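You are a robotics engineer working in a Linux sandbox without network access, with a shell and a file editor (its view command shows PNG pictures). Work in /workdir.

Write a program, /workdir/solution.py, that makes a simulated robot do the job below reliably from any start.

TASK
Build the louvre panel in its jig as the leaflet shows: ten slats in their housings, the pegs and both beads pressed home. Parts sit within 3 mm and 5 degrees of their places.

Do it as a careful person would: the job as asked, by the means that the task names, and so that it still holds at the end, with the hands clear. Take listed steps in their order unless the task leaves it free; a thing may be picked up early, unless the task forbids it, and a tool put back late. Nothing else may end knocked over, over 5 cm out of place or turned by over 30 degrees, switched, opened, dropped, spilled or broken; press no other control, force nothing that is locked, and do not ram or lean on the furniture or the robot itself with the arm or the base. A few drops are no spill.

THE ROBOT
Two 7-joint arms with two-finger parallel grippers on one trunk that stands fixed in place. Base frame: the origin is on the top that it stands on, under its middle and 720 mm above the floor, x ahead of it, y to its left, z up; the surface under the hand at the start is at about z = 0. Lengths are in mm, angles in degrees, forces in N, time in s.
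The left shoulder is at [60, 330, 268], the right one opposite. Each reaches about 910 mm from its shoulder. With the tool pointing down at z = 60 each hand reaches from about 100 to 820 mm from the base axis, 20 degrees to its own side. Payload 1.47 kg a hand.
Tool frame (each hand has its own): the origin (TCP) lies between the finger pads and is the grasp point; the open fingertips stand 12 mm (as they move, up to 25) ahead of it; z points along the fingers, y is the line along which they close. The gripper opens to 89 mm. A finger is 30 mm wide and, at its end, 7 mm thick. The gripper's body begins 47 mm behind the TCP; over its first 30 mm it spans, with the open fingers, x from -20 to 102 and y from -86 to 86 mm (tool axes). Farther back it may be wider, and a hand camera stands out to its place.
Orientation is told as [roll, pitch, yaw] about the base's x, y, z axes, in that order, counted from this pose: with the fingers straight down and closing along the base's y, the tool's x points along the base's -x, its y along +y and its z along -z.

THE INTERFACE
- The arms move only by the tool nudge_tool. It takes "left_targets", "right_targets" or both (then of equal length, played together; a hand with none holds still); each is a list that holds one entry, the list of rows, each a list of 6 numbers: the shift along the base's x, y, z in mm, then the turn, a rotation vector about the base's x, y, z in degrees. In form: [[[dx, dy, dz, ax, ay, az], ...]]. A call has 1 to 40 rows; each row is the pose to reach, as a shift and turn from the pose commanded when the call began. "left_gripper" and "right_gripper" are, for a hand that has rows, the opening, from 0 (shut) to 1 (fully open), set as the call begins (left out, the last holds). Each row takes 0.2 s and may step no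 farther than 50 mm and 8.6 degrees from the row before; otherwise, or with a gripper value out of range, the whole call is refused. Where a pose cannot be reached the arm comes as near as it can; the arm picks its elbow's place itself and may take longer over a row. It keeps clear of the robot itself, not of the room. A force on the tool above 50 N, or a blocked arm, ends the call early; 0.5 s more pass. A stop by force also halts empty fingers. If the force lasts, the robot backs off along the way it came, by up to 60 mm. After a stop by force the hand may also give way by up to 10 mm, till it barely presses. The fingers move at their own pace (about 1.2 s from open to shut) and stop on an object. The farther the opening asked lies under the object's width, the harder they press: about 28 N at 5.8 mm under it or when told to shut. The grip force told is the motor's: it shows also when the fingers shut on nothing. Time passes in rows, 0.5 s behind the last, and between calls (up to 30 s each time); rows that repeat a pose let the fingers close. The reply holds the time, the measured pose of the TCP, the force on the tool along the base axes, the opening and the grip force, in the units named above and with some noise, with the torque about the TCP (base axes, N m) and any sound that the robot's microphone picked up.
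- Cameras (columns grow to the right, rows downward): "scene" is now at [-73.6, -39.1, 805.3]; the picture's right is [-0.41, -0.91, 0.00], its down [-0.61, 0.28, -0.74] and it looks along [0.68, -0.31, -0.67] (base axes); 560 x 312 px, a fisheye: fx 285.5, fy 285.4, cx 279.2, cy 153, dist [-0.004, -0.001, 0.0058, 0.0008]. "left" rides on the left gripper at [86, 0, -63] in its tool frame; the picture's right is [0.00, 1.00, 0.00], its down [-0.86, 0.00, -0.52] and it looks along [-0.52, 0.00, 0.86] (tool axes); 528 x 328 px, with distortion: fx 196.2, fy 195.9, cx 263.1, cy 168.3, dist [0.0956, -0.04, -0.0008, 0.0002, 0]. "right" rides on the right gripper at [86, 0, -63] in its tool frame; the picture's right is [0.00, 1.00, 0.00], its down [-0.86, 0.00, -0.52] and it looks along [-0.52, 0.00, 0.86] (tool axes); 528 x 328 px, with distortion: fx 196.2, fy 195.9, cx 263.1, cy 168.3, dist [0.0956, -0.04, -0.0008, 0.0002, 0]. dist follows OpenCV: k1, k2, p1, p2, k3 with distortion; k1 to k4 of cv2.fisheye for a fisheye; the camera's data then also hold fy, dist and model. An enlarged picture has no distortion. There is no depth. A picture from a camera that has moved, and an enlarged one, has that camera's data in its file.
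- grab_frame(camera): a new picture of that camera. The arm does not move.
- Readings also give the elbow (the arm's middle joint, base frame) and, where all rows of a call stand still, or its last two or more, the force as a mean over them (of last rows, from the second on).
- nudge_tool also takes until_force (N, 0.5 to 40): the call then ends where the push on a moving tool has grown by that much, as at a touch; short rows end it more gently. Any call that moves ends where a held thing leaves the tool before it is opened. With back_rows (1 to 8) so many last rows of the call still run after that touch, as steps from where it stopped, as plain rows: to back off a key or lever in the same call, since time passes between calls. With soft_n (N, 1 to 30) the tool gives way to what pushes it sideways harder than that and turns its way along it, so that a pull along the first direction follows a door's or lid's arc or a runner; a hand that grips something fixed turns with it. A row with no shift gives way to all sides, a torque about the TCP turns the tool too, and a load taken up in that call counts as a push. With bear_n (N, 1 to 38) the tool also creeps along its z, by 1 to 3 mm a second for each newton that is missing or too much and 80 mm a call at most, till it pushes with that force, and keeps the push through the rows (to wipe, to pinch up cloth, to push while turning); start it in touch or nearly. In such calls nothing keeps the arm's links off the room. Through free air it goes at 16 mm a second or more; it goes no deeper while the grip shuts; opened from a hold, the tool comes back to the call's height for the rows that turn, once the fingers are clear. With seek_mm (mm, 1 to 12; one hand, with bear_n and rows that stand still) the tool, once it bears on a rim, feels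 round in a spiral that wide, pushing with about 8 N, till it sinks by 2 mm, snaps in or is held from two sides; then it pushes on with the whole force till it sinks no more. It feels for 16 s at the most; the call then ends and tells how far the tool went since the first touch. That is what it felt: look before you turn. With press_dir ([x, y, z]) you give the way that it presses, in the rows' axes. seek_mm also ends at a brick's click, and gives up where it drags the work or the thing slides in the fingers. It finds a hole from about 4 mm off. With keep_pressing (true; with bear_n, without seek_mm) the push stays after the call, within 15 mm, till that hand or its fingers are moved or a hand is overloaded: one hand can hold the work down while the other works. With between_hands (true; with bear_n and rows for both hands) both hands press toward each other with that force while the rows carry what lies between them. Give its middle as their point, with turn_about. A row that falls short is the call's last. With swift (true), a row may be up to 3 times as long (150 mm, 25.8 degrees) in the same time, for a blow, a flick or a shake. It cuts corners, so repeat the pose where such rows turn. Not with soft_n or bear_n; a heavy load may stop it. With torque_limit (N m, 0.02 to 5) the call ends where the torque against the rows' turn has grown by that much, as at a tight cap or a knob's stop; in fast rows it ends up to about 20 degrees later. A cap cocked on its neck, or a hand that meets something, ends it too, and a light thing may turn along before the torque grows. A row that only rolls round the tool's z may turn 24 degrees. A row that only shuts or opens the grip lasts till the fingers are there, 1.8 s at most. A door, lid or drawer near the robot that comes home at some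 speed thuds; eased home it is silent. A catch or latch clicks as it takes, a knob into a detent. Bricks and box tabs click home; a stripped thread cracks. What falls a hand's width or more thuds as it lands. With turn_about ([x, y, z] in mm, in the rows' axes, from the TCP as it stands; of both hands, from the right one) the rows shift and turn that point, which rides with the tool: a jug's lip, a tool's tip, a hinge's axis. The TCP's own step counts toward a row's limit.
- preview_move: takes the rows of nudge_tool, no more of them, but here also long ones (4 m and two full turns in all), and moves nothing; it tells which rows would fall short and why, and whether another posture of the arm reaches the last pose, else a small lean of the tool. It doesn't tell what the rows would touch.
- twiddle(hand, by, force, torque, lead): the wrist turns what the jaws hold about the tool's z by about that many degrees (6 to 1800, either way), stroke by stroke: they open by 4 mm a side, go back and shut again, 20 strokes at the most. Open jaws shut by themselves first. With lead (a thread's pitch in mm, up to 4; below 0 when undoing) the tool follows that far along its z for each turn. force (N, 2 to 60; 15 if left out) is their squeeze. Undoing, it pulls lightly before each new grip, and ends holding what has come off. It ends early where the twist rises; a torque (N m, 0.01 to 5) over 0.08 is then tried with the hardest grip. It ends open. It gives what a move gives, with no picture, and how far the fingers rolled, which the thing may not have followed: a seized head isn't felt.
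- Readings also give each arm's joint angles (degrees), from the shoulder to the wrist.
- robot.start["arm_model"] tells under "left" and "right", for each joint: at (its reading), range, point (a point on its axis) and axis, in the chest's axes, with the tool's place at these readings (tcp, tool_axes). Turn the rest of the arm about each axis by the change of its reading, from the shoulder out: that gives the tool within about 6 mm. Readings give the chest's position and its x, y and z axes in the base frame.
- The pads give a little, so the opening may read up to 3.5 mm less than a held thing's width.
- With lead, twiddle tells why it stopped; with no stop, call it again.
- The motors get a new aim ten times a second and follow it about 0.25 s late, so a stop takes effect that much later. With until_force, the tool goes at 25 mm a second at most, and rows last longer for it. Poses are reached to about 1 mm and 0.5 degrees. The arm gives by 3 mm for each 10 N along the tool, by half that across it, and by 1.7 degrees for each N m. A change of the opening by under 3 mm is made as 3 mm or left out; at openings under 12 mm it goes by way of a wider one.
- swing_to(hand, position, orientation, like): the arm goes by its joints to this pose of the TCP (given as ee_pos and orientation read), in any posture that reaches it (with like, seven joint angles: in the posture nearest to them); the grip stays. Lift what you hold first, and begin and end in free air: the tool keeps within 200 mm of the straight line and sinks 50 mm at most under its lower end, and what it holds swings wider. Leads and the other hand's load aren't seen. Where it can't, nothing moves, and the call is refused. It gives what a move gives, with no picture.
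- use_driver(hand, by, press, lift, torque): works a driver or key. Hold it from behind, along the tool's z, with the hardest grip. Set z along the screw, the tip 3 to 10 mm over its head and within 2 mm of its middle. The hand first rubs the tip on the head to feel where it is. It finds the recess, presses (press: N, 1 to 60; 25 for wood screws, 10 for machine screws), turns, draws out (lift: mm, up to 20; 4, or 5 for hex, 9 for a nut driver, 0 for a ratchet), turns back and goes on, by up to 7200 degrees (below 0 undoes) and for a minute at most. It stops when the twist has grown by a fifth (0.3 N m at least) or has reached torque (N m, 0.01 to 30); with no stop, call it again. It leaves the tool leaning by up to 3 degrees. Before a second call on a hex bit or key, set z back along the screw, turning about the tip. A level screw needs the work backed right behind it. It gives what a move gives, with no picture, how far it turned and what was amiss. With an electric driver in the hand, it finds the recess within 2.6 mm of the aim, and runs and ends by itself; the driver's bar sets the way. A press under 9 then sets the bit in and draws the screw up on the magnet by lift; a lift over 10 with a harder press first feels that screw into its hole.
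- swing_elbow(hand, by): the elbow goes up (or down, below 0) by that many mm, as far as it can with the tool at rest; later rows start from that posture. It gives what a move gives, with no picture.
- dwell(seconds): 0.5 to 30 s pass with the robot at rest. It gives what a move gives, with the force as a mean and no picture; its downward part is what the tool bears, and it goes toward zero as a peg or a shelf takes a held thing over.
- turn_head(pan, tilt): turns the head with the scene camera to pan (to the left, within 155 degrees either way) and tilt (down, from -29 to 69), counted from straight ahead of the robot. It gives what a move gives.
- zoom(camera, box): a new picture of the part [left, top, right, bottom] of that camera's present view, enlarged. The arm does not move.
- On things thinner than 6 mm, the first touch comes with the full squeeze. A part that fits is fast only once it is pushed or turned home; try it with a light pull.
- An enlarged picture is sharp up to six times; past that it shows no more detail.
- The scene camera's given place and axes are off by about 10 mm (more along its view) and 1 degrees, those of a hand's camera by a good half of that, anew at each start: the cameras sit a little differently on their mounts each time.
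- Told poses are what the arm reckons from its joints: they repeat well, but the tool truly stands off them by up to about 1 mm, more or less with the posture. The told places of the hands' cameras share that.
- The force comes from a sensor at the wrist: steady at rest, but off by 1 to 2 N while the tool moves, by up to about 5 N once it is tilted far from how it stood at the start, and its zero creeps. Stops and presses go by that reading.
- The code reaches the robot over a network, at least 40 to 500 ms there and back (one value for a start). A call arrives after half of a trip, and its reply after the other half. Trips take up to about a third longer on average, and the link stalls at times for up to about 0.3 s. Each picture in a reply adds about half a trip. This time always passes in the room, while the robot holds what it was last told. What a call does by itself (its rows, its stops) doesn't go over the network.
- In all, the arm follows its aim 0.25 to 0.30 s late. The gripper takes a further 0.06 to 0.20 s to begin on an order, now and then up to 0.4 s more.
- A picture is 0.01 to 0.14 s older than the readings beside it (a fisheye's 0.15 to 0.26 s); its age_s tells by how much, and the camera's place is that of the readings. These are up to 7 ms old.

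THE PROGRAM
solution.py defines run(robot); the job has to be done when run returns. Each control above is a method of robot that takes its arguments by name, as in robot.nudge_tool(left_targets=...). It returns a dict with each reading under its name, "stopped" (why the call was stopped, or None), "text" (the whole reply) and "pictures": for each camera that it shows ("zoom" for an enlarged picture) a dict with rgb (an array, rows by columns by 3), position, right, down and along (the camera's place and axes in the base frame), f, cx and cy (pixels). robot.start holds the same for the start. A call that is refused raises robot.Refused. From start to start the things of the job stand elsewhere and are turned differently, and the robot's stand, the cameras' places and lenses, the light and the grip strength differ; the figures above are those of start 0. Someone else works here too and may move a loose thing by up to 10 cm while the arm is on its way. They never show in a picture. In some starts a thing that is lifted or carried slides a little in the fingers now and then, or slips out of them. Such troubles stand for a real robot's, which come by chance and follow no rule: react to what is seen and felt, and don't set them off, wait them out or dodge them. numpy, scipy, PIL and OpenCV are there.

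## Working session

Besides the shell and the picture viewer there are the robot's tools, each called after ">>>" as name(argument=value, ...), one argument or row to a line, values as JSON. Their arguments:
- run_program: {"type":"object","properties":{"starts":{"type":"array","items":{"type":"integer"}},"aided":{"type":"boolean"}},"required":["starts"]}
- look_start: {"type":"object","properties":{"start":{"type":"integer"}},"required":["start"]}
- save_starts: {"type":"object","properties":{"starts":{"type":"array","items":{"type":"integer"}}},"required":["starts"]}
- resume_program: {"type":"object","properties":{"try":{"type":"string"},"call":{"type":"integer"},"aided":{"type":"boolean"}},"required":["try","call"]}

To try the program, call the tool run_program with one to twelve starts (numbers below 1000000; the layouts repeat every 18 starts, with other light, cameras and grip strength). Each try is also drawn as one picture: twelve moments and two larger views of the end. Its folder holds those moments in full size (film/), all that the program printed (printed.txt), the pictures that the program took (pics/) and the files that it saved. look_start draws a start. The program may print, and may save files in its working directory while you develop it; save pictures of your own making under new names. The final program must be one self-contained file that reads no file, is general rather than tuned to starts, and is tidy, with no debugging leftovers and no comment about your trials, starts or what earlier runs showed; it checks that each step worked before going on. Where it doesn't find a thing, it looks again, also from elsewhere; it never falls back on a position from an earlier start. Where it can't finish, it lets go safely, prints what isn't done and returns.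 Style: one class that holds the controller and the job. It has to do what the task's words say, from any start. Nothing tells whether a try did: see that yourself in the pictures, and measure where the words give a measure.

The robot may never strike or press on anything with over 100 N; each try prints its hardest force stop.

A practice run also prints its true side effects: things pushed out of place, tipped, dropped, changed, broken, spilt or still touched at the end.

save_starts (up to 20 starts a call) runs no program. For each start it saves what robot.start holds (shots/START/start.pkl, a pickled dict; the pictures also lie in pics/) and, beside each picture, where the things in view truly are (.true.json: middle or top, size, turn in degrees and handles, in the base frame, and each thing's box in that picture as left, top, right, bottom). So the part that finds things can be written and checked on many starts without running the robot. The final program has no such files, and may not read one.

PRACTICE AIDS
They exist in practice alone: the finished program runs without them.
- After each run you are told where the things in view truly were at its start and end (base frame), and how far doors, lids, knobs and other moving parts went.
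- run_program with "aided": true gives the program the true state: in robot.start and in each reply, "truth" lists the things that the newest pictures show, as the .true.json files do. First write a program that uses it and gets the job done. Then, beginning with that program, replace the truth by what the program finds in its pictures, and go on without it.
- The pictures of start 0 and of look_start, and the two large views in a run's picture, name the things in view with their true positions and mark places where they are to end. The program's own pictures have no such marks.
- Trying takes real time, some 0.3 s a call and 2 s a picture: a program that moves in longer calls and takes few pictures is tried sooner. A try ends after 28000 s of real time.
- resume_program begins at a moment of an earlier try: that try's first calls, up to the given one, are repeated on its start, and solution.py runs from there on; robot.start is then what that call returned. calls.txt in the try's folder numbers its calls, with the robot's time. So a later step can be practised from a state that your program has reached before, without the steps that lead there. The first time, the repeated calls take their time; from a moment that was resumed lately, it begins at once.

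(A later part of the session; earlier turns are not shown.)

```bash
cd /workdir && cat build.sh && wc -l src/*.py dev/*.py && ls runs | tail -20 && cat src/a_geometry.py
```

```text
#!/bin/bash
# build.sh [extra dev files...]
cd /workdir; cat src/[a-y]_*.py "$@" > solution.py; python3 -c "import solution" && wc -l solution.py; rm -rf __pycache__
   438 src/a_geometry.py
    35 src/b_class.py
   250 src/c_vision.py
   119 src/d_motion.py
    70 src/e_plan.py
   386 src/f_job.py
   116 dev/aided1.py
    68 dev/base.py
    29 dev/cal1.py
     6 dev/edit.py
     8 dev/g1.py
    56 dev/h.py
    16 dev/l1.py
    19 dev/l2.py
    18 dev/l3.py
    14 dev/mont.py
    13 dev/o1.py
    14 dev/o2.py
    37 dev/p1.py
    37 dev/q1.py
    24 dev/q2.py
    14 dev/q3.py
    16 dev/q4.py
    16 dev/q5.py
     8 dev/q6.py
    17 dev/q7.py
    18 dev/t1.py
    10 dev/t2.py
    37 dev/t3.py
    27 dev/t4.py
    17 dev/t5.py
    15 dev/t6.py
    16 dev/t7.py
    10 dev/t8.py
     9 dev/v1.py
     6 dev/v2.py
    60 dev/vis.py
    84 dev/z_log.py
     8 dev/z_probe1.py
  2161 total
016_start16
016_start17
016_start19
016_start24
016_start25
016_start30
016_start5
017_start1
018_start1
019_start1
020_start1
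021_start1
022_start1
023_start1
024_start1
025_start1
026_start0
026_start1
026_start10
026_start16
"""Builds a louvre panel in its jig with two arms and their hand cameras.

Poses are 4 x 4 matrices in the base frame, lengths are mm and angles degrees. A box is the
matrix that maps the cube from -1 to 1 onto it. An edge sample is four vectors: a point, the
stretch of edge around it and the normals of the two faces that meet there. A part's own x runs along
its length, a peg's towards its head; the z of the others points up when they are built in.
"""
from contextlib import suppress
from itertools import product
from types import SimpleNamespace as Record

import cv2
import numpy as np
from numpy.linalg import inv, norm
from scipy.spatial.transform import Rotation

X, Y, Z = np.eye(3)
SIDES = (-1, 1)
DOWN = np.diag([-1.0, 1, -1, 1])
SHOULDERS = {'right': np.array([60.0, -330, 268]), 'left': np.array([60.0, 330, 268])}
OTHER = {'right': 'left', 'left': 'right'}
FULLY_OPEN = 88.8
HOUSINGS = -127.7 + 28 * np.arange(10)
VIVID = 3 * np.eye(3) - 2 / 3


def unit(v):
    return v / np.maximum(norm(v, axis=-1, keepdims=True), 1e-9)


def frame(place=(0, 0, 0), turn=(0, 0, 0)):
    """The pose with this origin, turned by this rotation vector."""
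    pose = np.eye(4)
    pose[:3, :3] = cv2.Rodrigues(np.radians(np.array(turn, float)))[0]
    pose[:3, 3] = place
    return pose


def turn_of(pose):
    return Rotation.from_matrix(pose[:3, :3]).as_rotvec(degrees=True)


def apply(pose, points):
    return np.asarray(points, float) @ pose[:3, :3].T + pose[:3, 3]


def box(x, y, z):
    low, high = np.sort(np.array([x, y, z], float)).T
    return frame((low + high) / 2) @ np.diag([*(high - low) / 2, 1])


def grown(boxes, margin):
    boxes = np.array(boxes)
    boxes[:, :3, :3] *= 1 + margin / norm(boxes[:, :3, :3], axis=1, keepdims=True)
    return boxes


def extent(boxes):
    """The lowest and the highest coordinates that the boxes reach."""
    sizes = abs(boxes[:, :3, :3]).sum(2)
    return np.array([(boxes[:, :3, 3] - sizes).min(0), (boxes[:, :3, 3] + sizes).max(0)])


def gap(ours, theirs):
    """The least distance between two sets of boxes; below zero they overlap."""
    apart = ours[:, None, :3, 3] - theirs[None, :, :3, 3]
    sizes = [abs(b[:, :3, :3]).sum(2) for b in (ours, theirs)]
    i, j = np.nonzero((abs(apart) - sizes[0][:, None] - sizes[1][None]).max(2) < 20)
    if not len(i):
        return 20.0
    a, b = ours[i, :3, :3].transpose(0, 2, 1), theirs[j, :3, :3].transpose(0, 2, 1)
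    axes = unit(np.concatenate([a, b, np.cross(a[:, :, None], b[:, None]).reshape(-1, 9, 3) + 1e-6 * X], 1))
    spans = abs(axes @ np.concatenate([a, b], 1).transpose(0, 2, 1)).sum(2)
    return (abs(axes @ apart[i, j, :, None])[..., 0] - spans).max(1).min()


def first_hit(boxes, starts, ends):
    """The share of each line from a start to an end that lies before the first box."""
    back = inv(boxes)
    a, b = (np.atleast_2d(p) @ back[:, :3, :3].transpose(0, 2, 1) + back[:, None, :3, 3] for p in (starts, ends))
    rate = 1 / (b - a + 1e-12)
    middle, half = -a * rate, abs(rate)
    enter, leave = (middle - half).max(2), (middle + half).min(2)
    return np.where((enter < leave) & (leave > 0), enter, 1).min(0).clip(0, 1)


def gripper(opening):
    """The hand's boxes in its tool frame; the first two are the fingertips."""
    tip, inner = tip_reach(opening), opening / 2
    fingers = [((-half, half), (side * inner, side * (inner + thick)), (tip - back, tip - front))
               for half, thick, front, back in ((15, 7.5, 0, 18), (15, 14, 18, 36), (15, 22, 36, 56), (12, 42, 56, 105))
               for side in SIDES]
    body = [((-24, 24), (-52, 52), (-100, -47)), ((-38, 38), (-50, 50), (-250, -85)), ((-57, -30), (-18, 18), (-125, -72)),
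            ((72, 104), (-22, 22), (-95, -66))]
    return np.array([box(*ranges) for ranges in fingers + body])


def tip_reach(opening):
    """How far the fingertips stand ahead of the tool's origin."""
    return np.interp(opening, (0, 6, 26, 40, 60, 88.8), (24.3, 25.1, 25.1, 24.2, 21.2, 12.1))


def grip(spot, yaw, depth, width, cost):
    """A way to hold a part: the tool's pose in the part's frame, with the fingertips that deep under the spot."""
    return Record(pose=spot @ frame(turn=yaw * Z) @ DOWN @ frame((depth - tip_reach(width)) * Z), width=width, cost=cost)


def bar_grips(across, up, depths, stride):
    grips = []
    for face, stage, pitch, yaw, depth in product((0, 90, 180, 270), range(-2, 3), (-20, 0, 20), (0, 180), depths):
        corners = apply(frame(turn=-face * X), [(0, -across, up[0]), (0, across, up[1])])
        spot = frame(turn=face * X) @ frame((stage * stride, corners[:, 1].mean(), corners[:, 2].max()), pitch * Y)
        grips.append(grip(spot, yaw, depth, np.ptp(corners[:, 1]), stage ** 2 + abs(pitch) / 5 + 3 * (depth < depths[0])))
    return grips


def peg_grips():
    """Grips on the head from its end, and on the shank or the head from the side."""
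    grips = []
    for roll in (frame(turn=angle * X) for angle in range(0, 360, 45)):
        grips += [grip(roll @ frame(21 * X, (90 + pitch) * Y), 0, depth, 12.6, cost)
                  for pitch, depth, cost in ((0, 10, 0), (-15, 8, 5), (15, 8, 5), (-25, 6, 10), (25, 6, 10))]
        grips += [grip(roll @ frame(x * X), yaw, depth, width, cost) for yaw in (0, 180)
                  for x, depth, width, cost in ((-13, 7, 8, 0), (-13, 2.5, 8, 2), (22, 7, 12.6, 0), (22, 4, 12.6, 2))]
    return grips


def line(start, end, face, other):
    start, end = np.array(start, float), np.array(end, float)
    count = int(np.ceil(norm(end - start) ** 0.75 / 2.5))
    step = (end - start) / count
    return [[start + step * (i + 0.5), step, face, other] for i in range(count)]


def ring(radius, count=16):
    angles = np.arange(count) * 2 * np.pi / count
    return radius * np.c_[np.cos(angles), np.sin(angles)]


def hole(middle, radius, face):
    return [[np.add(middle, (radius * x, radius * y, 0)), (-y * radius * 0.8, x * radius * 0.8, 0), face, face] for x, y in ring(1, 8)]


def prism(outline, low, high, axes=(X, Y, Z)):
    """The edges of an anticlockwise outline in the first two axes, drawn out along the third."""
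    corners = np.array(outline, float)
    following = np.roll(corners, -1, 0)
    faces = unit((following - corners) @ [-Y, X])
    edges = []
    for a, b, face, before in zip(corners, following, faces, np.roll(faces, 1, 0)):
        edges += line((*a, low), (*b, low), face, -Z) + line((*a, high), (*b, high), face, Z)
        edges += line((*a, low), (*a, high), face, before)
    return list(np.array(edges) @ np.array(axes))


def turned(profile, count=16):
    """The edges of a solid turned about x; the profile lists x and radius from end to end."""
    (x, radius), edges = np.transpose(profile), []
    slopes = unit(np.c_[-np.diff(radius), np.diff(x)])
    for angle in np.arange(count) * 360 / count:
        outs = [frame(turn=(angle + more * 180 / count) * X)[:3, 1] for more in (-1, 0, 1)]
        faces = [slopes @ [X, out] for out in outs]
        points = np.outer(x, X) + np.outer(radius, outs[1])
        for i in range(1, len(x) - 1):
            edges.append([points[i], np.cross(X, outs[1]) * radius[i] * 2 * np.pi / count, faces[1][i - 1], faces[1][i]])
            if i < len(x) - 2:
                edges += line(points[i], points[i + 1], faces[0][i], faces[2][i])
    return edges


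def block(x, y, z):
    x, y, z = np.sort([x, y, z])
    return prism([(x[0], y[0]), (x[1], y[0]), (x[1], y[1]), (x[0], y[1])], *z)


def wooden(red, yellow, level):
    return (red > -0.035) & (yellow > np.maximum(red + 0.02, 0.11)) | (level > 240)


def green(red, yellow, level):
    return (red < -0.06) & (yellow > 0.02)


def brown(red, yellow, level):
    return (red > 0.24) & (yellow > 0.26) & (yellow < 1.6 * red)


def shape(name, blocks, edges=None, colour=wooden, alike=(0 * Z,), leads=None, grips=()):
    """A thing's boxes, edges and colour, the turns that leave it looking the same, its leads and its grips."""
    edges = [edge for ranges in blocks for edge in block(*ranges)] if edges is None else edges
    return Record(name=name, boxes=np.array([box(*ranges) for ranges in blocks]), edges=np.reshape(edges, (-1, 4, 3)),
                  half=np.abs(blocks).max((0, 2)), colour=colour, alike=np.array([frame(turn=turn) for turn in alike]),
                  leads=leads, grips=grips)


def leads(starts, across, up, faces=(0, 90, 180, 270), yaws=(0, 180), rolls=(-32, -16, 0, 16, 32, 45)):
    """The poses in which an upper long edge of a bar runs along x from the origin."""
    poses = []
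    for start, face, yaw, roll, side in product(starts, faces, yaws, rolls, SIDES):
        lying = frame(turn=yaw * Z) @ frame(turn=face * X)
        corners = apply(lying, [(0, -across, up[0]), (0, across, up[1])])
        corner = -start, np.sort(corners[:, 1])[max(side, 0)], corners[:, 2].max()
        poses.append(frame(turn=roll * X) @ frame(np.negative(corner)) @ lying)
    return np.array(poses)


def lapped(name, length, shoulder, width, lap, holes, marks=(), alike=(0 * Z,)):
    """A frame member whose ends are halved; lap is the side, up or down, that is cut away."""
    outline = [(-length, -17), (length, -17), (length, 0), (shoulder, 0), (shoulder, 17), (-shoulder, 17),
               (-shoulder, 0), (-length, 0)]
    edges = prism(outline, -width, width, (X, lap * Z, Y)) + list(marks)
    for side in SIDES:
        edges += hole((side * holes, 0, 0), 4.1, lap * Z) + hole((side * holes, 0, -17 * lap), 4.1, -lap * Z)
    blocks = [((-length, length), (-width, width), (0, -17 * lap)), ((-shoulder, shoulder), (-width, width), (0, 17 * lap))]
    return shape(name, blocks, edges, wooden, alike, leads((length, shoulder), width, (-17, 17), yaws=(0, 180)[len(alike) - 1:]),
                 bar_grips(width, (-17, 17), (19.5, 12), length / 5))


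def stile(name, side):
    """A stile with its housings on this side."""
    marks = [edge for end in SIDES for edge in hole((100 * end, 5.2 * side, 17), 2.6, Z)]
    for middle in HOUSINGS:
        near, far = middle + 9.9, middle + 23.2
        marks += line((near, 9 * side, 17), (far, 9 * side, 17), Z, Z)
        for x, wall in ((near, middle - 4.7), (far, middle + 4.7)):
            marks += line((x, 9 * side, 17), (x, 18 * side, 17), Z, Z)
            marks += line((wall - 7, 18 * side, -7), (wall + 11, 18 * side, 11), side * Y, side * Y)
    form = lapped(name, 190, 149.4, 18, 1, 170, marks)
    x, y, z = form.edges[:, 0].T
    mouth = (y == 18 * side) & (z == 17) & (form.edges[:, 1, 0] != 0) & (x > -120) & ((x + 120) % 28 < 17)
    form.edges = form.edges[~mouth]
    return form


def jig(hinge_stile, seat):
    """The packer and the fences, and the same with the hinge stile in them."""
    blocks = [((-63, 63), (-140, 140), (15, 18))]
    for i, j in product(SIDES, SIDES):
        blocks += [((100.6 * i, 112.6 * i), (150 * j, 190 * j), (15, 26.3)), ((66 * i, 100 * i), (190.6 * j, 202.6 * j), (15, 26.3))]
    bare = shape('jig', blocks)
    loaded = shape('jig', blocks, leads=np.concatenate([leads([140], 63, (15, 18), [0], rolls=[0]) @ frame(turn=90 * Z),
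                                                        leads([63], 140, (15, 18), [0], rolls=[0])]))
    edges = hinge_stile.edges @ seat[:3, :3].T
    edges[:, 0] += seat[:3, 3]
    loaded.edges = np.concatenate([bare.edges, edges])
    loaded.boxes = np.concatenate([bare.boxes, seat @ hinge_stile.boxes])
    return bare, loaded


HINGE_STILE, STILE = stile('hinge stile', -1), stile('closing stile', 1)
RAIL = lapped('rail', 100, 63.3, 20, -1, 82, alike=(0 * Z, 180 * Z))
SLAT = shape('slat', [((-72, 72), (-3, 3), (-18, 18))],
             prism([(3, -16.1), (3, 16.1), (0.8, 18), (-0.8, 18), (-3, 16.1), (-3, -16.1), (-0.8, -18), (0.8, -18)],
                   -72, 72, (Y, Z, X)),
             green, (0 * Z, 180 * X, 180 * Y, 180 * Z), leads([72], 3, (-17, 17), (0, 90), [0]),
             bar_grips(3, (-18, 18), (9, 5), 20))
BEAD = shape('bead', [((-148, 148), (-13, 13), (-1, 9))] + [((x - 2, x + 2), (-2, 2), (-9, -1)) for x in (-100, 100)],
             prism([(13, -1), (13, 6.8), (10.4, 9), (-10.4, 9), (-13, 6.8), (-13, -1)], -148, 148, (Y, Z, X)),
             wooden, (0 * Z, 180 * Z), leads([148], 13, (-1, 8), yaws=[0]), bar_grips(13, (-1, 9), (8, 5), 38))
PEG = shape('peg', [((-21, 9), (-2.8, 2.8), (-2.8, 2.8)), ((9, 21), (-4.4, 4.4), (-4.4, 4.4))],
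            turned([(-21, 0), (-21, 2.4), (-18.8, 3.8), (9, 3.8), (9, 4.9), (10.5, 6.3), (19.4, 6.3), (21, 5.1), (21, 0)]),
            brown, [turn * X for turn in range(0, 360, 15)], leads((21, 15, 9), 4, (0, 0), [0], rolls=(-30, 0, 30)),
            peg_grips())
HINGE_SEAT = frame((-82, 0, 32), 90 * Z)
JIG, LOADED_JIG = jig(HINGE_STILE, HINGE_SEAT)
HOLDERS = shape('holders', [((127, 153), (-456, -316), (15, 47.5))] +
                [((x - 10, x + 10), (-306, -220), (15, 25)) for x in (-75, 125)] +
                [((x - 7, x + 7), (228, 450), (15, 26.5)) for x in (-110, -10, 60, 160)])
BOARD = shape('board', [((-141, 192), (-460, 458), (0, 15))])
ROOM = shape('table and leaflet', [((-600, 235), (-560, 700), (-30, 0))] +
             [((-400, -158 - 19 * i), (-320, 380), (0, 45 * i + 45)) for i in range(6)], [])
TABLE = box((-260, 280), (-580, 640), (-5, 100))


def seat(name, form, place, turn, hover, shorts, opening, play, way=Z, snap=0):
    """Where a part belongs in the jig's frame, and how it gets there.

    It is lined up at hover mm along way, let go with the fingers at that opening one of the shorts before the end,
    counts as entered within play of the end, and is then pressed home with the force snap if it is a push fit.
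    """
    return Record(name=name, shape=form, pose=frame(place, turn), hover=hover, shorts=shorts, opening=opening, play=play,
                  way=way, snap=snap)


SEATS = ([seat('hinge stile', HINGE_STILE, (-82, 0, 32), 90 * Z, 40, (0, 4), 52, 4),
          seat('closing stile', STILE, (82, 0, 32), 90 * Z, 20, (0, 4), 52, 4)] +
         [seat(f'rail {n + 1}', RAIL, (0, y, 32), 0 * Z, 40, (0, 4), 54, 4) for n, y in enumerate((170, -170))] +
         [seat(f'peg {n + 1}', PEG, (x, y, 39), -90 * Y, 50, (12,), 26, 20, snap=35)
          for n, (y, x) in enumerate(product((170, -170), (82, -82)))] +
         [seat(f'slat {n + 1}', SLAT, (0, y, 32), -45 * X, 48, (15, 20, 26, 30), 11, 36, unit(Y + Z))
          for n, y in enumerate(HOUSINGS[::-1])] +
         [seat(f'bead {n + 1}', BEAD, (x, 0, 50), 90 * Z, 15, (0, 3), 42, 5, snap=36) for n, x in enumerate((76.8, -76.8))])
SUPPLY = ([(HINGE_STILE, HINGE_SEAT), (STILE, frame((163, 0, 32), 90 * Z))] +
          [(RAIL, frame((-30, y, 32))) for y in (-353, -425)] + [(BEAD, frame((25, y, 26))) for y in (-236, -290)] +
          [(SLAT, frame((x, 245 + 47 * i, 33))) for x in (-60, 110) for i in range(5)] +
          [(PEG, frame((140, -332 - 36 * i, 39), -90 * Y)) for i in range(4)])


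def solid(things):
    return np.concatenate([np.zeros((0, 4, 4))] + [t.pose @ t.shape.boxes for t in things if t.pose is not None])


def inward(edges):
    return edges[:, 0] - 3.3 * unit(edges[:, 2] + edges[:, 3])


def facing(edges, eye):
    """Which edges can be seen from the eye; a round surface shows only its outline."""
    front = ((eye[..., None, None, :] - edges[:, :1]) * edges[:, 2:]).sum(-1) > 0
    bend = (edges[:, 2] * edges[:, 3]).sum(1)
    return np.where((bend > 0.72) & (bend < 0.999), front[..., 0] ^ front[..., 1], front.any(-1))


def levers(axes, points, ways):
    """How far each point goes along its way for a shift along, or a turn about, each of the axes."""
    ways = ways @ axes[:3, :3]
    return np.c_[ways, np.radians(np.cross(apply(inv(axes), points), ways))]


def sample(image, spots):
    return cv2.remap(image, spots.astype(np.float32), None, cv2.INTER_LINEAR, borderMode=cv2.BORDER_REPLICATE)


def heading(ways, slack=0):
    """Which of eight directions in a picture the ways have, give or take the slack."""
    eighths = np.arctan2(ways[..., 1], ways[..., 0]) * 8 / np.pi
    return np.array([(eighths + more).round().astype(int) % 8 for more in {0, -slack, slack}])


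def same(form, pose, other, distance, angle):
    """Whether two poses of a shape lie within that distance and angle of each other."""
    change = inv(other) @ pose
    cosine = change[0, 0] if form is PEG else max((np.trace(change @ turn) - 2) / 2 for turn in form.alike)
    return norm(change[:3, 3]) < distance and cosine > np.cos(np.radians(angle))


def among(form, pose, others, distance, angle):
    return any(same(form, pose, other, distance, angle) for other in others)


def along(lines):
    """Poses at either end of each line, with x along it and y level."""
    lines = np.concatenate([lines, lines[:, ::-1]])
    ways = unit(lines[:, 1] - lines[:, 0])
    level = unit(np.cross(Z, ways))
    poses = np.tile(np.eye(4), (len(lines), 1, 1))
    poses[:, :3] = np.stack([ways, level, np.cross(ways, level), lines[:, 0]], -1)
    return poses


def upright(way):
    """The turn that takes the base's z to this direction."""
    return unit(np.cross(Z, way)) * np.degrees(np.arccos(np.clip(way[2], -1, 1)))


def jumps(*ranges):
    """All combinations of shifts along x and z and turns about y, each given as its limits and its step."""
    return np.array([frame((x, 0, z), pitch * Y) for x, z, pitch in product(*(np.arange(a, b + 1, step) for a, b, step in ranges))])


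LYING = (3, 3, 0.7, 0.3, 0.3, 2)
LENGTHWISE = jumps((-100, 100, 4), (0, 0, 1), (0, 0, 1))
SIDEWAYS = np.array([frame((x, y, 0)) for x, y in product(range(-9, 10, 3), repeat=2)])
IN_FINGERS = np.concatenate([jumps((0, 0, 1), (-4, 8, 4), (-42, 42, 3)), jumps((-24, 24, 4), (0, 0, 1), (0, 0, 1))])
IN_SEAT = jumps((0, 0, 1), (0, 36, 3), (-12, 12, 4))


def pointing(place, yaw=180, lean=0 * Z):
    """The tool's pose with the fingers down, turned by yaw and then leaned by that rotation vector."""
    return frame(place, lean) @ frame(turn=yaw * Z) @ DOWN


def backed(tools, distance):
    return tools @ frame(-distance * Z)


def leaning(tools):
    return np.degrees(np.arccos(np.clip(-tools[..., 2, 2], -1, 1)))


def bearing(hand, point):
    x, y, _ = point - SHOULDERS[hand]
    return np.degrees(np.arctan2(y, x))


def nearer(point):
    return 'left' if point[1] > 0 else 'right'


def swept(tool, opening, distances=(0, 20, 45)):
    """The hand's boxes on its way to this pose."""
    return np.concatenate([backed(tool, distance) @ gripper(opening) for distance in distances])


def cramp(room):
    """The cost of having only so much room."""
    return max(4 - room, 0) ** 2 / 4 if room > 0.3 else np.inf


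def strain(hand, tools):
    """The cost of the arm's posture, elbow up, at these poses of the tool; infinite where it is of no use.

    A low upper arm would lie on the leaflet, a straight wrist is singular and the wrist's roll has its limits.
    """
    z, reach = tools[..., :3, 2], tools[..., :3, 3] - SHOULDERS[hand]
    forearm = unit(reach * (1, 1, 0))
    for _ in range(3):
        out = unit(np.cross(np.cross(z, forearm), z))
        wrist = reach - 247 * z - 76 * out
        span = norm(wrist, axis=-1)
        rise = np.arcsin(wrist[..., 2] / span)
        at_shoulder, at_wrist = (np.arccos(np.clip((a * a + span ** 2 - b * b) / (2 * a * span), -1, 1))
                                 for a, b in ((297.7, 351.2), (351.2, 297.7)))
        slope = (rise - at_wrist - np.radians(12.7))[..., None]
        forearm = unit(wrist * (1, 1, 0)) * np.cos(slope) + Z * np.sin(slope)
    pitch = 79.8 - np.degrees(rise + at_shoulder)
    bend, roll = (np.degrees(np.arccos((a * b).sum(-1).clip(-1, 1))) for a, b in ((forearm, z), (out, tools[..., :3, 0])))
    cost = (pitch - 41).clip(0) ** 2 / 10 + 6 * (pitch - 48).clip(0) + (30 - bend).clip(0) ** 2 / 20 + (roll / 90) ** 2
    return np.where((pitch < 57) & (bend > 15) & (bend < 150) & (roll < 155) & (span > 200) & (out[..., 2] < 0.8), cost, np.inf)


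def between(hand, start, end, step):
    """Poses from the start to the end, a row apart, on the way that keeps the wrist's roll in its range."""
    def split(tool):
        lean = upright(-tool[:3, 2])
        x, y = (frame(turn=-lean) @ tool @ DOWN)[:2, 0]
        ahead = bearing(hand, backed(tool, 150)[:3, 3])
        return np.r_[tool[:3, 3], lean, (np.degrees(np.arctan2(y, x)) - ahead) % 360 + ahead]

    start, end = split(start), split(end)
    change = end - start
    count = int(max(norm(change[:3]) / step, (norm(change[3:6]) + abs(change[6])) / 8)) + 1
    return [pointing(row[:3], row[6], row[3:6]) for row in np.linspace(start, end, count + 1)[1:]]


PARKS = {'right': pointing((360, -430, 300)), 'left': pointing((350, 480, 300))}
MEETINGS = np.array([frame((x, y, 140), yaw * Z) @ frame(turn=spin * Y)
                     for x, y, yaw, spin in product((0, 50), (-80, 0, 80), (-25, 0, 25), range(0, 360, 45))])
```

```bash
cd /workdir && cat src/b_class.py src/c_vision.py
```

```text
class Louvre:
    """The controller of the two arms and the job that they do."""

    SEEN = 0.33     # the agreement from which a thing counts as seen where it was expected
    FOUND = 0.45    # the same for a thing that was searched for

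    def __init__(self, robot):
        self.robot, self.reading = robot, robot.start
        self.aim = {hand: self.tool(hand) for hand in OTHER}
        self.samples = dict.fromkeys(OTHER, 1)
        self.mount = {camera: np.eye(4) for camera in (*OTHER, 'scene')}
        self.cast = {camera: np.zeros(2) for camera in self.mount}
        self.overview = robot.start['pictures']['scene']
        self.jig = Record(shape=JIG, pose=None)
        self.bench = [Record(shape=form, pose=None) for form in (HOLDERS, BOARD, ROOM)]
        self.parts = []
        self.hold = None
        self.snaps = 0

    def known(self, *but):
        """The things whose poses are known, but for these."""
        return [t for t in [self.jig, *self.bench, *self.parts] if t.pose is not None and not any(t is b for b in but)]

    def loose(self, form=None):
        return [part for part in self.parts if part.seat is None and (form is None or part.shape is form)]

    def filled(self, seat):
        return any(part.seat is seat for part in self.parts)

    def lose(self, part):
        """Forgets the part's pose but for where to begin looking."""
        part.last, part.pose, part.seat, part.sought, part.phantoms = part.pose, None, None, False, []

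    # Seeing

    def see(self, hand, *points):
        """A view from the hand's camera, and an enlarged one of each point that it shows."""
        picture = self.call('grab_frame', camera=hand)['pictures'][hand]
        views = [self.make_view(hand, picture)]
        size = np.array(picture['rgb'].shape[1::-1])
        for spot, inside in (self.project(views[0], point) for point in points):
            if inside:
                middle = (inv(views[0].lens) @ [*spot, 1])[:2] * picture['f'] + (picture['cx'], picture['cy'])
                corner = np.clip(middle - size / 7, 0, size * 5 / 7)
                enlarged = self.call('zoom', camera=hand, box=np.r_[corner, corner + size * 2 / 7].tolist())
                views.append(self.make_view(hand, enlarged['pictures']['zoom']))
        return views

    def see_from_head(self, point):
        """An enlarged view of the point from the head's camera."""
        wide = self.overview
        way = unit(point - wide['position']) @ np.c_[wide['right'], wide['down'], wide['along']]
        middle = unit(way[:2]) * np.arccos(way[2].clip(-1, 1)) * wide['f'] + (wide['cx'], wide['cy'])
        size = np.array(wide['rgb'].shape[1::-1])
        corner = np.clip(middle - 64, 0, size - 128)
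        enlarged = self.call('zoom', camera='scene', box=np.r_[corner, corner + 128].tolist())
        return [self.make_view('scene', enlarged['pictures']['zoom'])]

    def make_view(self, camera, picture):
        """A picture without distortion, with what is needed to project into it."""
        lens = np.array([[picture['f'], 0, picture['cx'] - 0.5],
                         [0, picture.get('fy', picture['f']), picture['cy'] - 0.5], [0, 0, 1]])
        image = np.asarray(picture['rgb'], np.float32)
        if np.any(picture.get('dist', 0)):
            finer = np.diag([1.4, 1.4, 1]) @ lens - [[0, 0, 0.09 * lens[0, 2]], [0, 0, 0.06 * lens[1, 2]], [0, 0, 0]]
            size = (int(image.shape[1] * 1.31), int(image.shape[0] * 1.34))
            maps = cv2.initUndistortRectifyMap(lens, np.array(picture['dist'], float), None, finer, size, cv2.CV_32FC1)
            image, lens = cv2.remap(image, *maps, cv2.INTER_CUBIC, borderMode=cv2.BORDER_REPLICATE), finer
        told = frame(picture['position'])
        told[:3, :3] = Rotation.from_matrix(np.c_[picture['right'], picture['down'], picture['along']]).as_matrix()
        hands = grown(np.concatenate([self.hand_boxes(hand)[:-1 if hand == camera else None] for hand in OTHER]), 2)
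        return Record(camera=camera, image=cv2.GaussianBlur(image, (0, 0), 0.7), lens=lens, told=told, gripper=hands,
                      segments=None)

    def camera(self, view):
        return view.told @ self.mount[view.camera]

    def project(self, view, points):
        """Pixels of the points, and whether each lies in the picture."""
        local = apply(inv(self.camera(view)), points) @ view.lens.T
        spots = local[..., :2] / np.maximum(local[..., 2:], 1)
        limits = np.array(view.image.shape[1::-1]) - 5
        return spots, (local[..., 2] > 20) & (spots > 4).all(-1) & (spots < limits).all(-1)

    def rays(self, view, spots):
        return np.insert(spots, 2, 1, axis=-1) @ (self.camera(view)[:3, :3] @ inv(view.lens)).T

    def tints(self, view, spots):
        """How much redder than green, how much greener than blue and how bright the picture is at these spots."""
        colours = sample(view.image, spots).clip(0)
        red, yellow = np.moveaxis(-np.diff(np.log(colours + 3)) - self.cast[view.camera], -1, 0)
        return np.array([red, yellow, colours[..., 1]])

    def visible(self, things, view):
        """For each thing, the edge samples that the view should show."""
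        eye = self.camera(view)[:3, 3]
        boxes = np.concatenate([view.gripper, grown(solid(self.known(*things) + things), -0.4)])
        shown = []
        for thing in things:
            edges = thing.shape.edges
            points = apply(thing.pose, edges[:, 0])
            keep = facing(edges, apply(inv(thing.pose), eye)) & self.project(view, points)[1]
            keep[keep] = first_hit(boxes, points[keep], eye) == 1
            shown.append(edges[keep])
        return shown

    def match(self, view, points, ways, reach):
        """For each edge sample: the way across it, how far off the picture's edge is, its quality, a pixel's size."""
        across = unit(np.cross(points - self.camera(view)[:3, 3], ways))
        spots = self.project(view, points)[0]
        slope = self.project(view, points + across)[0] - spots
        pixel = 1 / np.maximum(norm(slope, axis=1, keepdims=True), 1e-3)
        spread = np.maximum(reach, pixel)
        steps = np.linspace(-2.5, 2.5, 21)
        half = np.maximum(spread / 4, pixel)
        rise = 0
        for side in SIDES:
            rise += side * sample(view.image, spots[:, None] + slope[:, None] * (steps * spread + side * half)[..., None])
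        contrast = norm(rise @ VIVID, axis=2)
        left, mid, right = contrast[:, :-2], contrast[:, 1:-1], contrast[:, 2:]
        offset = steps[1:-1] + 0.125 * (right - left) / np.maximum(2 * mid - left - right, 1e-3)
        quality = np.where((mid >= left) & (mid > right), mid ** 2 / (mid ** 2 + (12 + 16 * reach) ** 2) * np.exp(-offset ** 2 / 2), 0)
        best = np.arange(len(points)), quality.argmax(1)
        return across, offset[best].clip(-3, 3) * spread[:, 0], quality[best], pixel[:, 0]

    def align(self, things, views, spread, reaches=(3, 2, 1, 0.5), axes=None, mount=None):
        """Moves the things as one till their edges lie on those in the views; returns how well they agree.

        spread is how far they may be off along and about the axes; with mount, that hand's camera is fitted too.
        """
        axes = frame(things[0].pose[:3, 3]) if axes is None else axes
        stiffness = np.maximum([*spread, *([6] * 3 + [0.7] * 3 if mount else [0] * 6)], 1e-4) ** -2.0
        total = np.zeros(12)
        for reach in reaches:
            shown = [self.visible(things, view) for view in views]
            for _ in range(3):
                rows, misses, weights = [np.zeros((0, 12))], [[]], [[]]
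                for view, edges in zip(views, shown):
                    points = np.concatenate([apply(t.pose, e[:, 0]) for t, e in zip(things, edges)])
                    ways = np.concatenate([e[:, 1] @ t.pose[:3, :3].T for t, e in zip(things, edges)])
                    if len(points):
                        across, miss, quality, pixel = self.match(view, points, ways, reach)
                        rows.append(np.c_[levers(axes, points, across), -levers(self.camera(view), points, across)])
                        misses.append(miss)
                        weights.append(quality / (pixel ** 2 + 0.5 + reach ** 2 / 4))
                rows, misses, weights = map(np.concatenate, (rows, misses, weights))
                step = np.linalg.solve((rows.T * weights) @ rows + np.diag(stiffness),
                                       (rows.T * weights) @ misses - stiffness * total)
                total += step
                change = axes @ frame(step[:3], step[3:6]) @ inv(axes)
                for thing in things:
                    thing.pose = change @ thing.pose
                if mount:
                    self.mount[mount] = self.mount[mount] @ frame(step[6:9], step[9:])
        return self.agreement(things, views)

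    def agreement(self, things, views, reach=0.7):
        """From 0 to 1: how well the views show the things' edges and colours where they are thought to be."""
        found, expected = 0, 40
        for view in views:
            for thing, edges in zip(things, self.visible(things, view)):
                if len(edges):
                    spots = self.project(view, apply(thing.pose, inward(edges)))[0]
                    right = thing.shape.colour(*self.tints(view, spots[None]))[0]
                    quality = self.match(view, apply(thing.pose, edges[:, 0]), edges[:, 1] @ thing.pose[:3, :3].T, reach)[2]
                    lengths = norm(edges[:, 1], axis=1) + 1
                    found += (quality * (0.2 + 0.8 * right)) @ lengths
                    expected += lengths.sum()
        return found / expected

    def clues(self, view, known, colour):
        """What a view shows of things that aren't known yet.

        That is its straight edges as pairs of rays, the nearness to them for eight directions, where it has the
        colour and where the fingers aren't in the way.
        """
        if view.segments is None:
            planes = view.image.mean(2), 128 + 2.5 * (view.image[..., 0] - view.image[..., 1])
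            found = [cv2.createLineSegmentDetector().detect(plane.clip(0, 255).astype(np.uint8))[0] for plane in planes]
            view.segments = np.concatenate([np.zeros((0, 1, 4))] + [f for f in found if f is not None]).reshape(-1, 2, 2)
        camera, size = self.camera(view), view.image.shape[:2]
        grid = np.moveaxis(np.indices(size)[::-1], 0, -1)
        coarse = self.rays(view, grid[3::6, 3::6])
        clear = first_hit(view.gripper, camera[:3, 3] + 400 * coarse.reshape(-1, 3), camera[:3, 3]) == 1
        clear = cv2.resize(clear.reshape(coarse.shape[:2]).astype(np.float32), size[::-1]) > 0.9
        tinted = (colour(*self.tints(view, grid)) & clear).astype(np.float32)
        starts, ways = view.segments[:, :1], np.diff(view.segments, axis=1)
        beside = [starts + ways * [[0.2], [0.5], [0.8]] + 2.5 * side * unit(ways)[..., ::-1] * [1, -1] for side in SIDES]
        segments = view.segments[np.any([sample(tinted, spots).sum(1) > 1.5 for spots in beside], 0)]
        blank = np.ones((8, *size), np.uint8)

        def draw(strokes, slack, value, width):
            for (a, b), layers in zip(strokes.round().astype(int), heading(strokes[:, 1] - strokes[:, 0], slack).T):
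                for layer in set(layers):
                    cv2.line(blank[layer], a, b, value, width)

        draw(segments, 0.4, 0, 1)
        for thing, edges in zip(known, self.visible(known, view)):
            draw(self.project(view, apply(thing.pose, edges[:, :1] + edges[:, 1:2] * [[-0.6], [0.6]]))[0], 0.9, 1, 4)
        near = np.exp(-np.array([cv2.distanceTransform(layer, cv2.DIST_L2, 3).clip(0, 20) for layer in blank]) ** 2 / 12)
        return Record(view=view, rays=self.rays(view, segments), near=near, clear=clear,
                      tinted=cv2.dilate(tinted, np.ones((3, 3))))

    def support(self, clue, points, ways):
        """For edge samples: how near they lie to a clue's edge of their direction, and whether they are in view."""
        spots, inside = self.project(clue.view, points)
        layer = heading(self.project(clue.view, points + unit(ways))[0] - spots)[0]
        column, row = np.moveaxis((spots * inside[..., None] + 0.5).astype(int), -1, 0)
        return clue.near[layer, row, column], inside & clue.clear[row, column]

    def lines(self, form, clue, clues, region):
        """Lines in space that could be long edges of the shape: one view's edges, lifted to where the others see them."""
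        eye, rays = self.camera(clue.view)[:3, 3], clue.rays[(clue.rays[..., 2] < -0.2).all(1)]
        levels = np.array(list(product(np.arange(3, 90, 6), repeat=2)))
        ends = eye + rays[:, None] * ((levels - eye[2]) / rays[:, None, :, 2])[..., None]
        ways = ends[:, :, 1] - ends[:, :, 0]
        lengths, rise = norm(ways, axis=2) / form.half.max() / 2, abs(unit(ways)[..., 2])
        able = (lengths > 0.25) & (lengths < 1.15) & (rise < 0.7) & (abs(apply(inv(region), ends)) < 1).all((2, 3))
        points = ends[able][:, :1] + ways[able][:, None] * np.linspace(0.1, 0.9, 5)[:, None]
        scores = np.where(able, 0.5 - 0.3 * rise, -9)
        for other in clues:
            value, inside = self.support(other, points, ways[able][:, None])
            scores[able] += 9 * (value.mean(1).clip(0, 0.6) - 0.6) if other is clue else ((value - 0.4) * inside).mean(1)
        best = np.arange(len(rays))[:, None], np.argsort(-scores, 1)[:, :3]
        worth = (scores[best].clip(-1, 1) * lengths[best]).ravel()
        return ends[best].reshape(-1, 2, 3)[np.argsort(-worth)[:min(60, (worth > 0).sum())]]

    def rank(self, form, poses, clues, count):
        """The poses in the order of their support, judged by about that many edge samples."""
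        run = np.cumsum(norm(form.edges[:, 1], axis=1))
        edges = form.edges[np.unique(np.searchsorted(run, np.linspace(0, run[-1], count)))]
        scores = np.zeros(len(poses))
        for clue, first in product(clues, range(0, len(poses), 4000)):
            turns, places = poses[first:first + 4000, :3, :3], poses[first:first + 4000, None, :3, 3]
            points, ways, inner = (v @ turns.transpose(0, 2, 1) for v in (edges[:, 0], edges[:, 1], inward(edges)))
            value, inside = self.support(clue, points + places, ways)
            value = value + sample(clue.tinted, self.project(clue.view, inner + places)[0]) - 1.1
            eyes = ((self.camera(clue.view)[:3, 3] - places) @ turns)[:, 0]
            scores[first:first + 4000] += (value * inside * facing(edges, eyes)).sum(1)
        return poses[np.argsort(-scores)]

    def search(self, thing, views, region, hints=(), phantoms=()):
        """Looks for the thing at the hints and in the region, but not at the phantoms; returns the best agreement."""
        form, thing.pose = thing.shape, None
        known = self.known()
        clues = [self.clues(view, known, form.colour) for view in views]
        poses = along(np.concatenate([self.lines(form, clue, clues, region) for clue in clues]))
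        poses = (poses[:, None] @ form.leads).reshape(-1, 4, 4)
        poses = self.rank(form, self.rank(form, poses, clues, 24)[:2000], clues, 150)
        world, tried, results = solid(known), [], [(0, None)]
        for pose in [*hints, *poses[:600]]:
            crowd = [other for other in tried if norm(other[:3, 3] - pose[:3, 3]) < form.half.max() / 2]
            if len(tried) == 16 + len(hints) or len(crowd) == 6 or among(form, pose, crowd, 6, 12):
                continue
            if any(pose is hint for hint in hints) or gap(pose @ form.boxes, world) > -8:
                tried.append(pose)
                thing.pose = pose
                score = self.align([thing], views, [8] * 6, (3, 1.5, 0.7))
                rests = not known or -3 < gap(solid([thing]), world) < 5 or among(form, thing.pose, hints, 3, 8)
                if rests and not among(form, thing.pose, phantoms, 8, 20):
                    results.append((score, thing.pose))
        score, thing.pose = max(results, key=lambda result: result[0])
        return score

    def refit(self, part, views, spread, starts, axes=None):
        """Aligns the part, also from those of the starts that the views favour; returns the agreement."""
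        results = [(self.align([part], views, spread, axes=axes) + 0.05, part.pose)]
        promises = []
        for part.pose in starts:
            promises.append(self.agreement([part], views, 1.5))
        for part.pose in starts[np.argsort(promises)[-3:]]:
            results.append((self.align([part], views, spread, (2, 1, 0.5), axes), part.pose))
        part.pose = max(results, key=lambda result: result[0])[1]
        return self.agreement([part], views)

    def balance(self, views):
        """Takes the cameras' colour cast from the bare board beside the packer."""
        points = apply(self.jig.pose, [(x, y, 15) for x in (72, 90) for y in range(-130, 131, 20)])
        tints = []
        for view in views:
            spots, inside = self.project(view, points)
            tints.append(self.tints(view, spots[None])[:2, 0, inside])
        self.cast[views[0].camera] += np.clip(np.median(np.hstack(tints), axis=1) - (0.19, 0.15), -0.1, 0.1)
```

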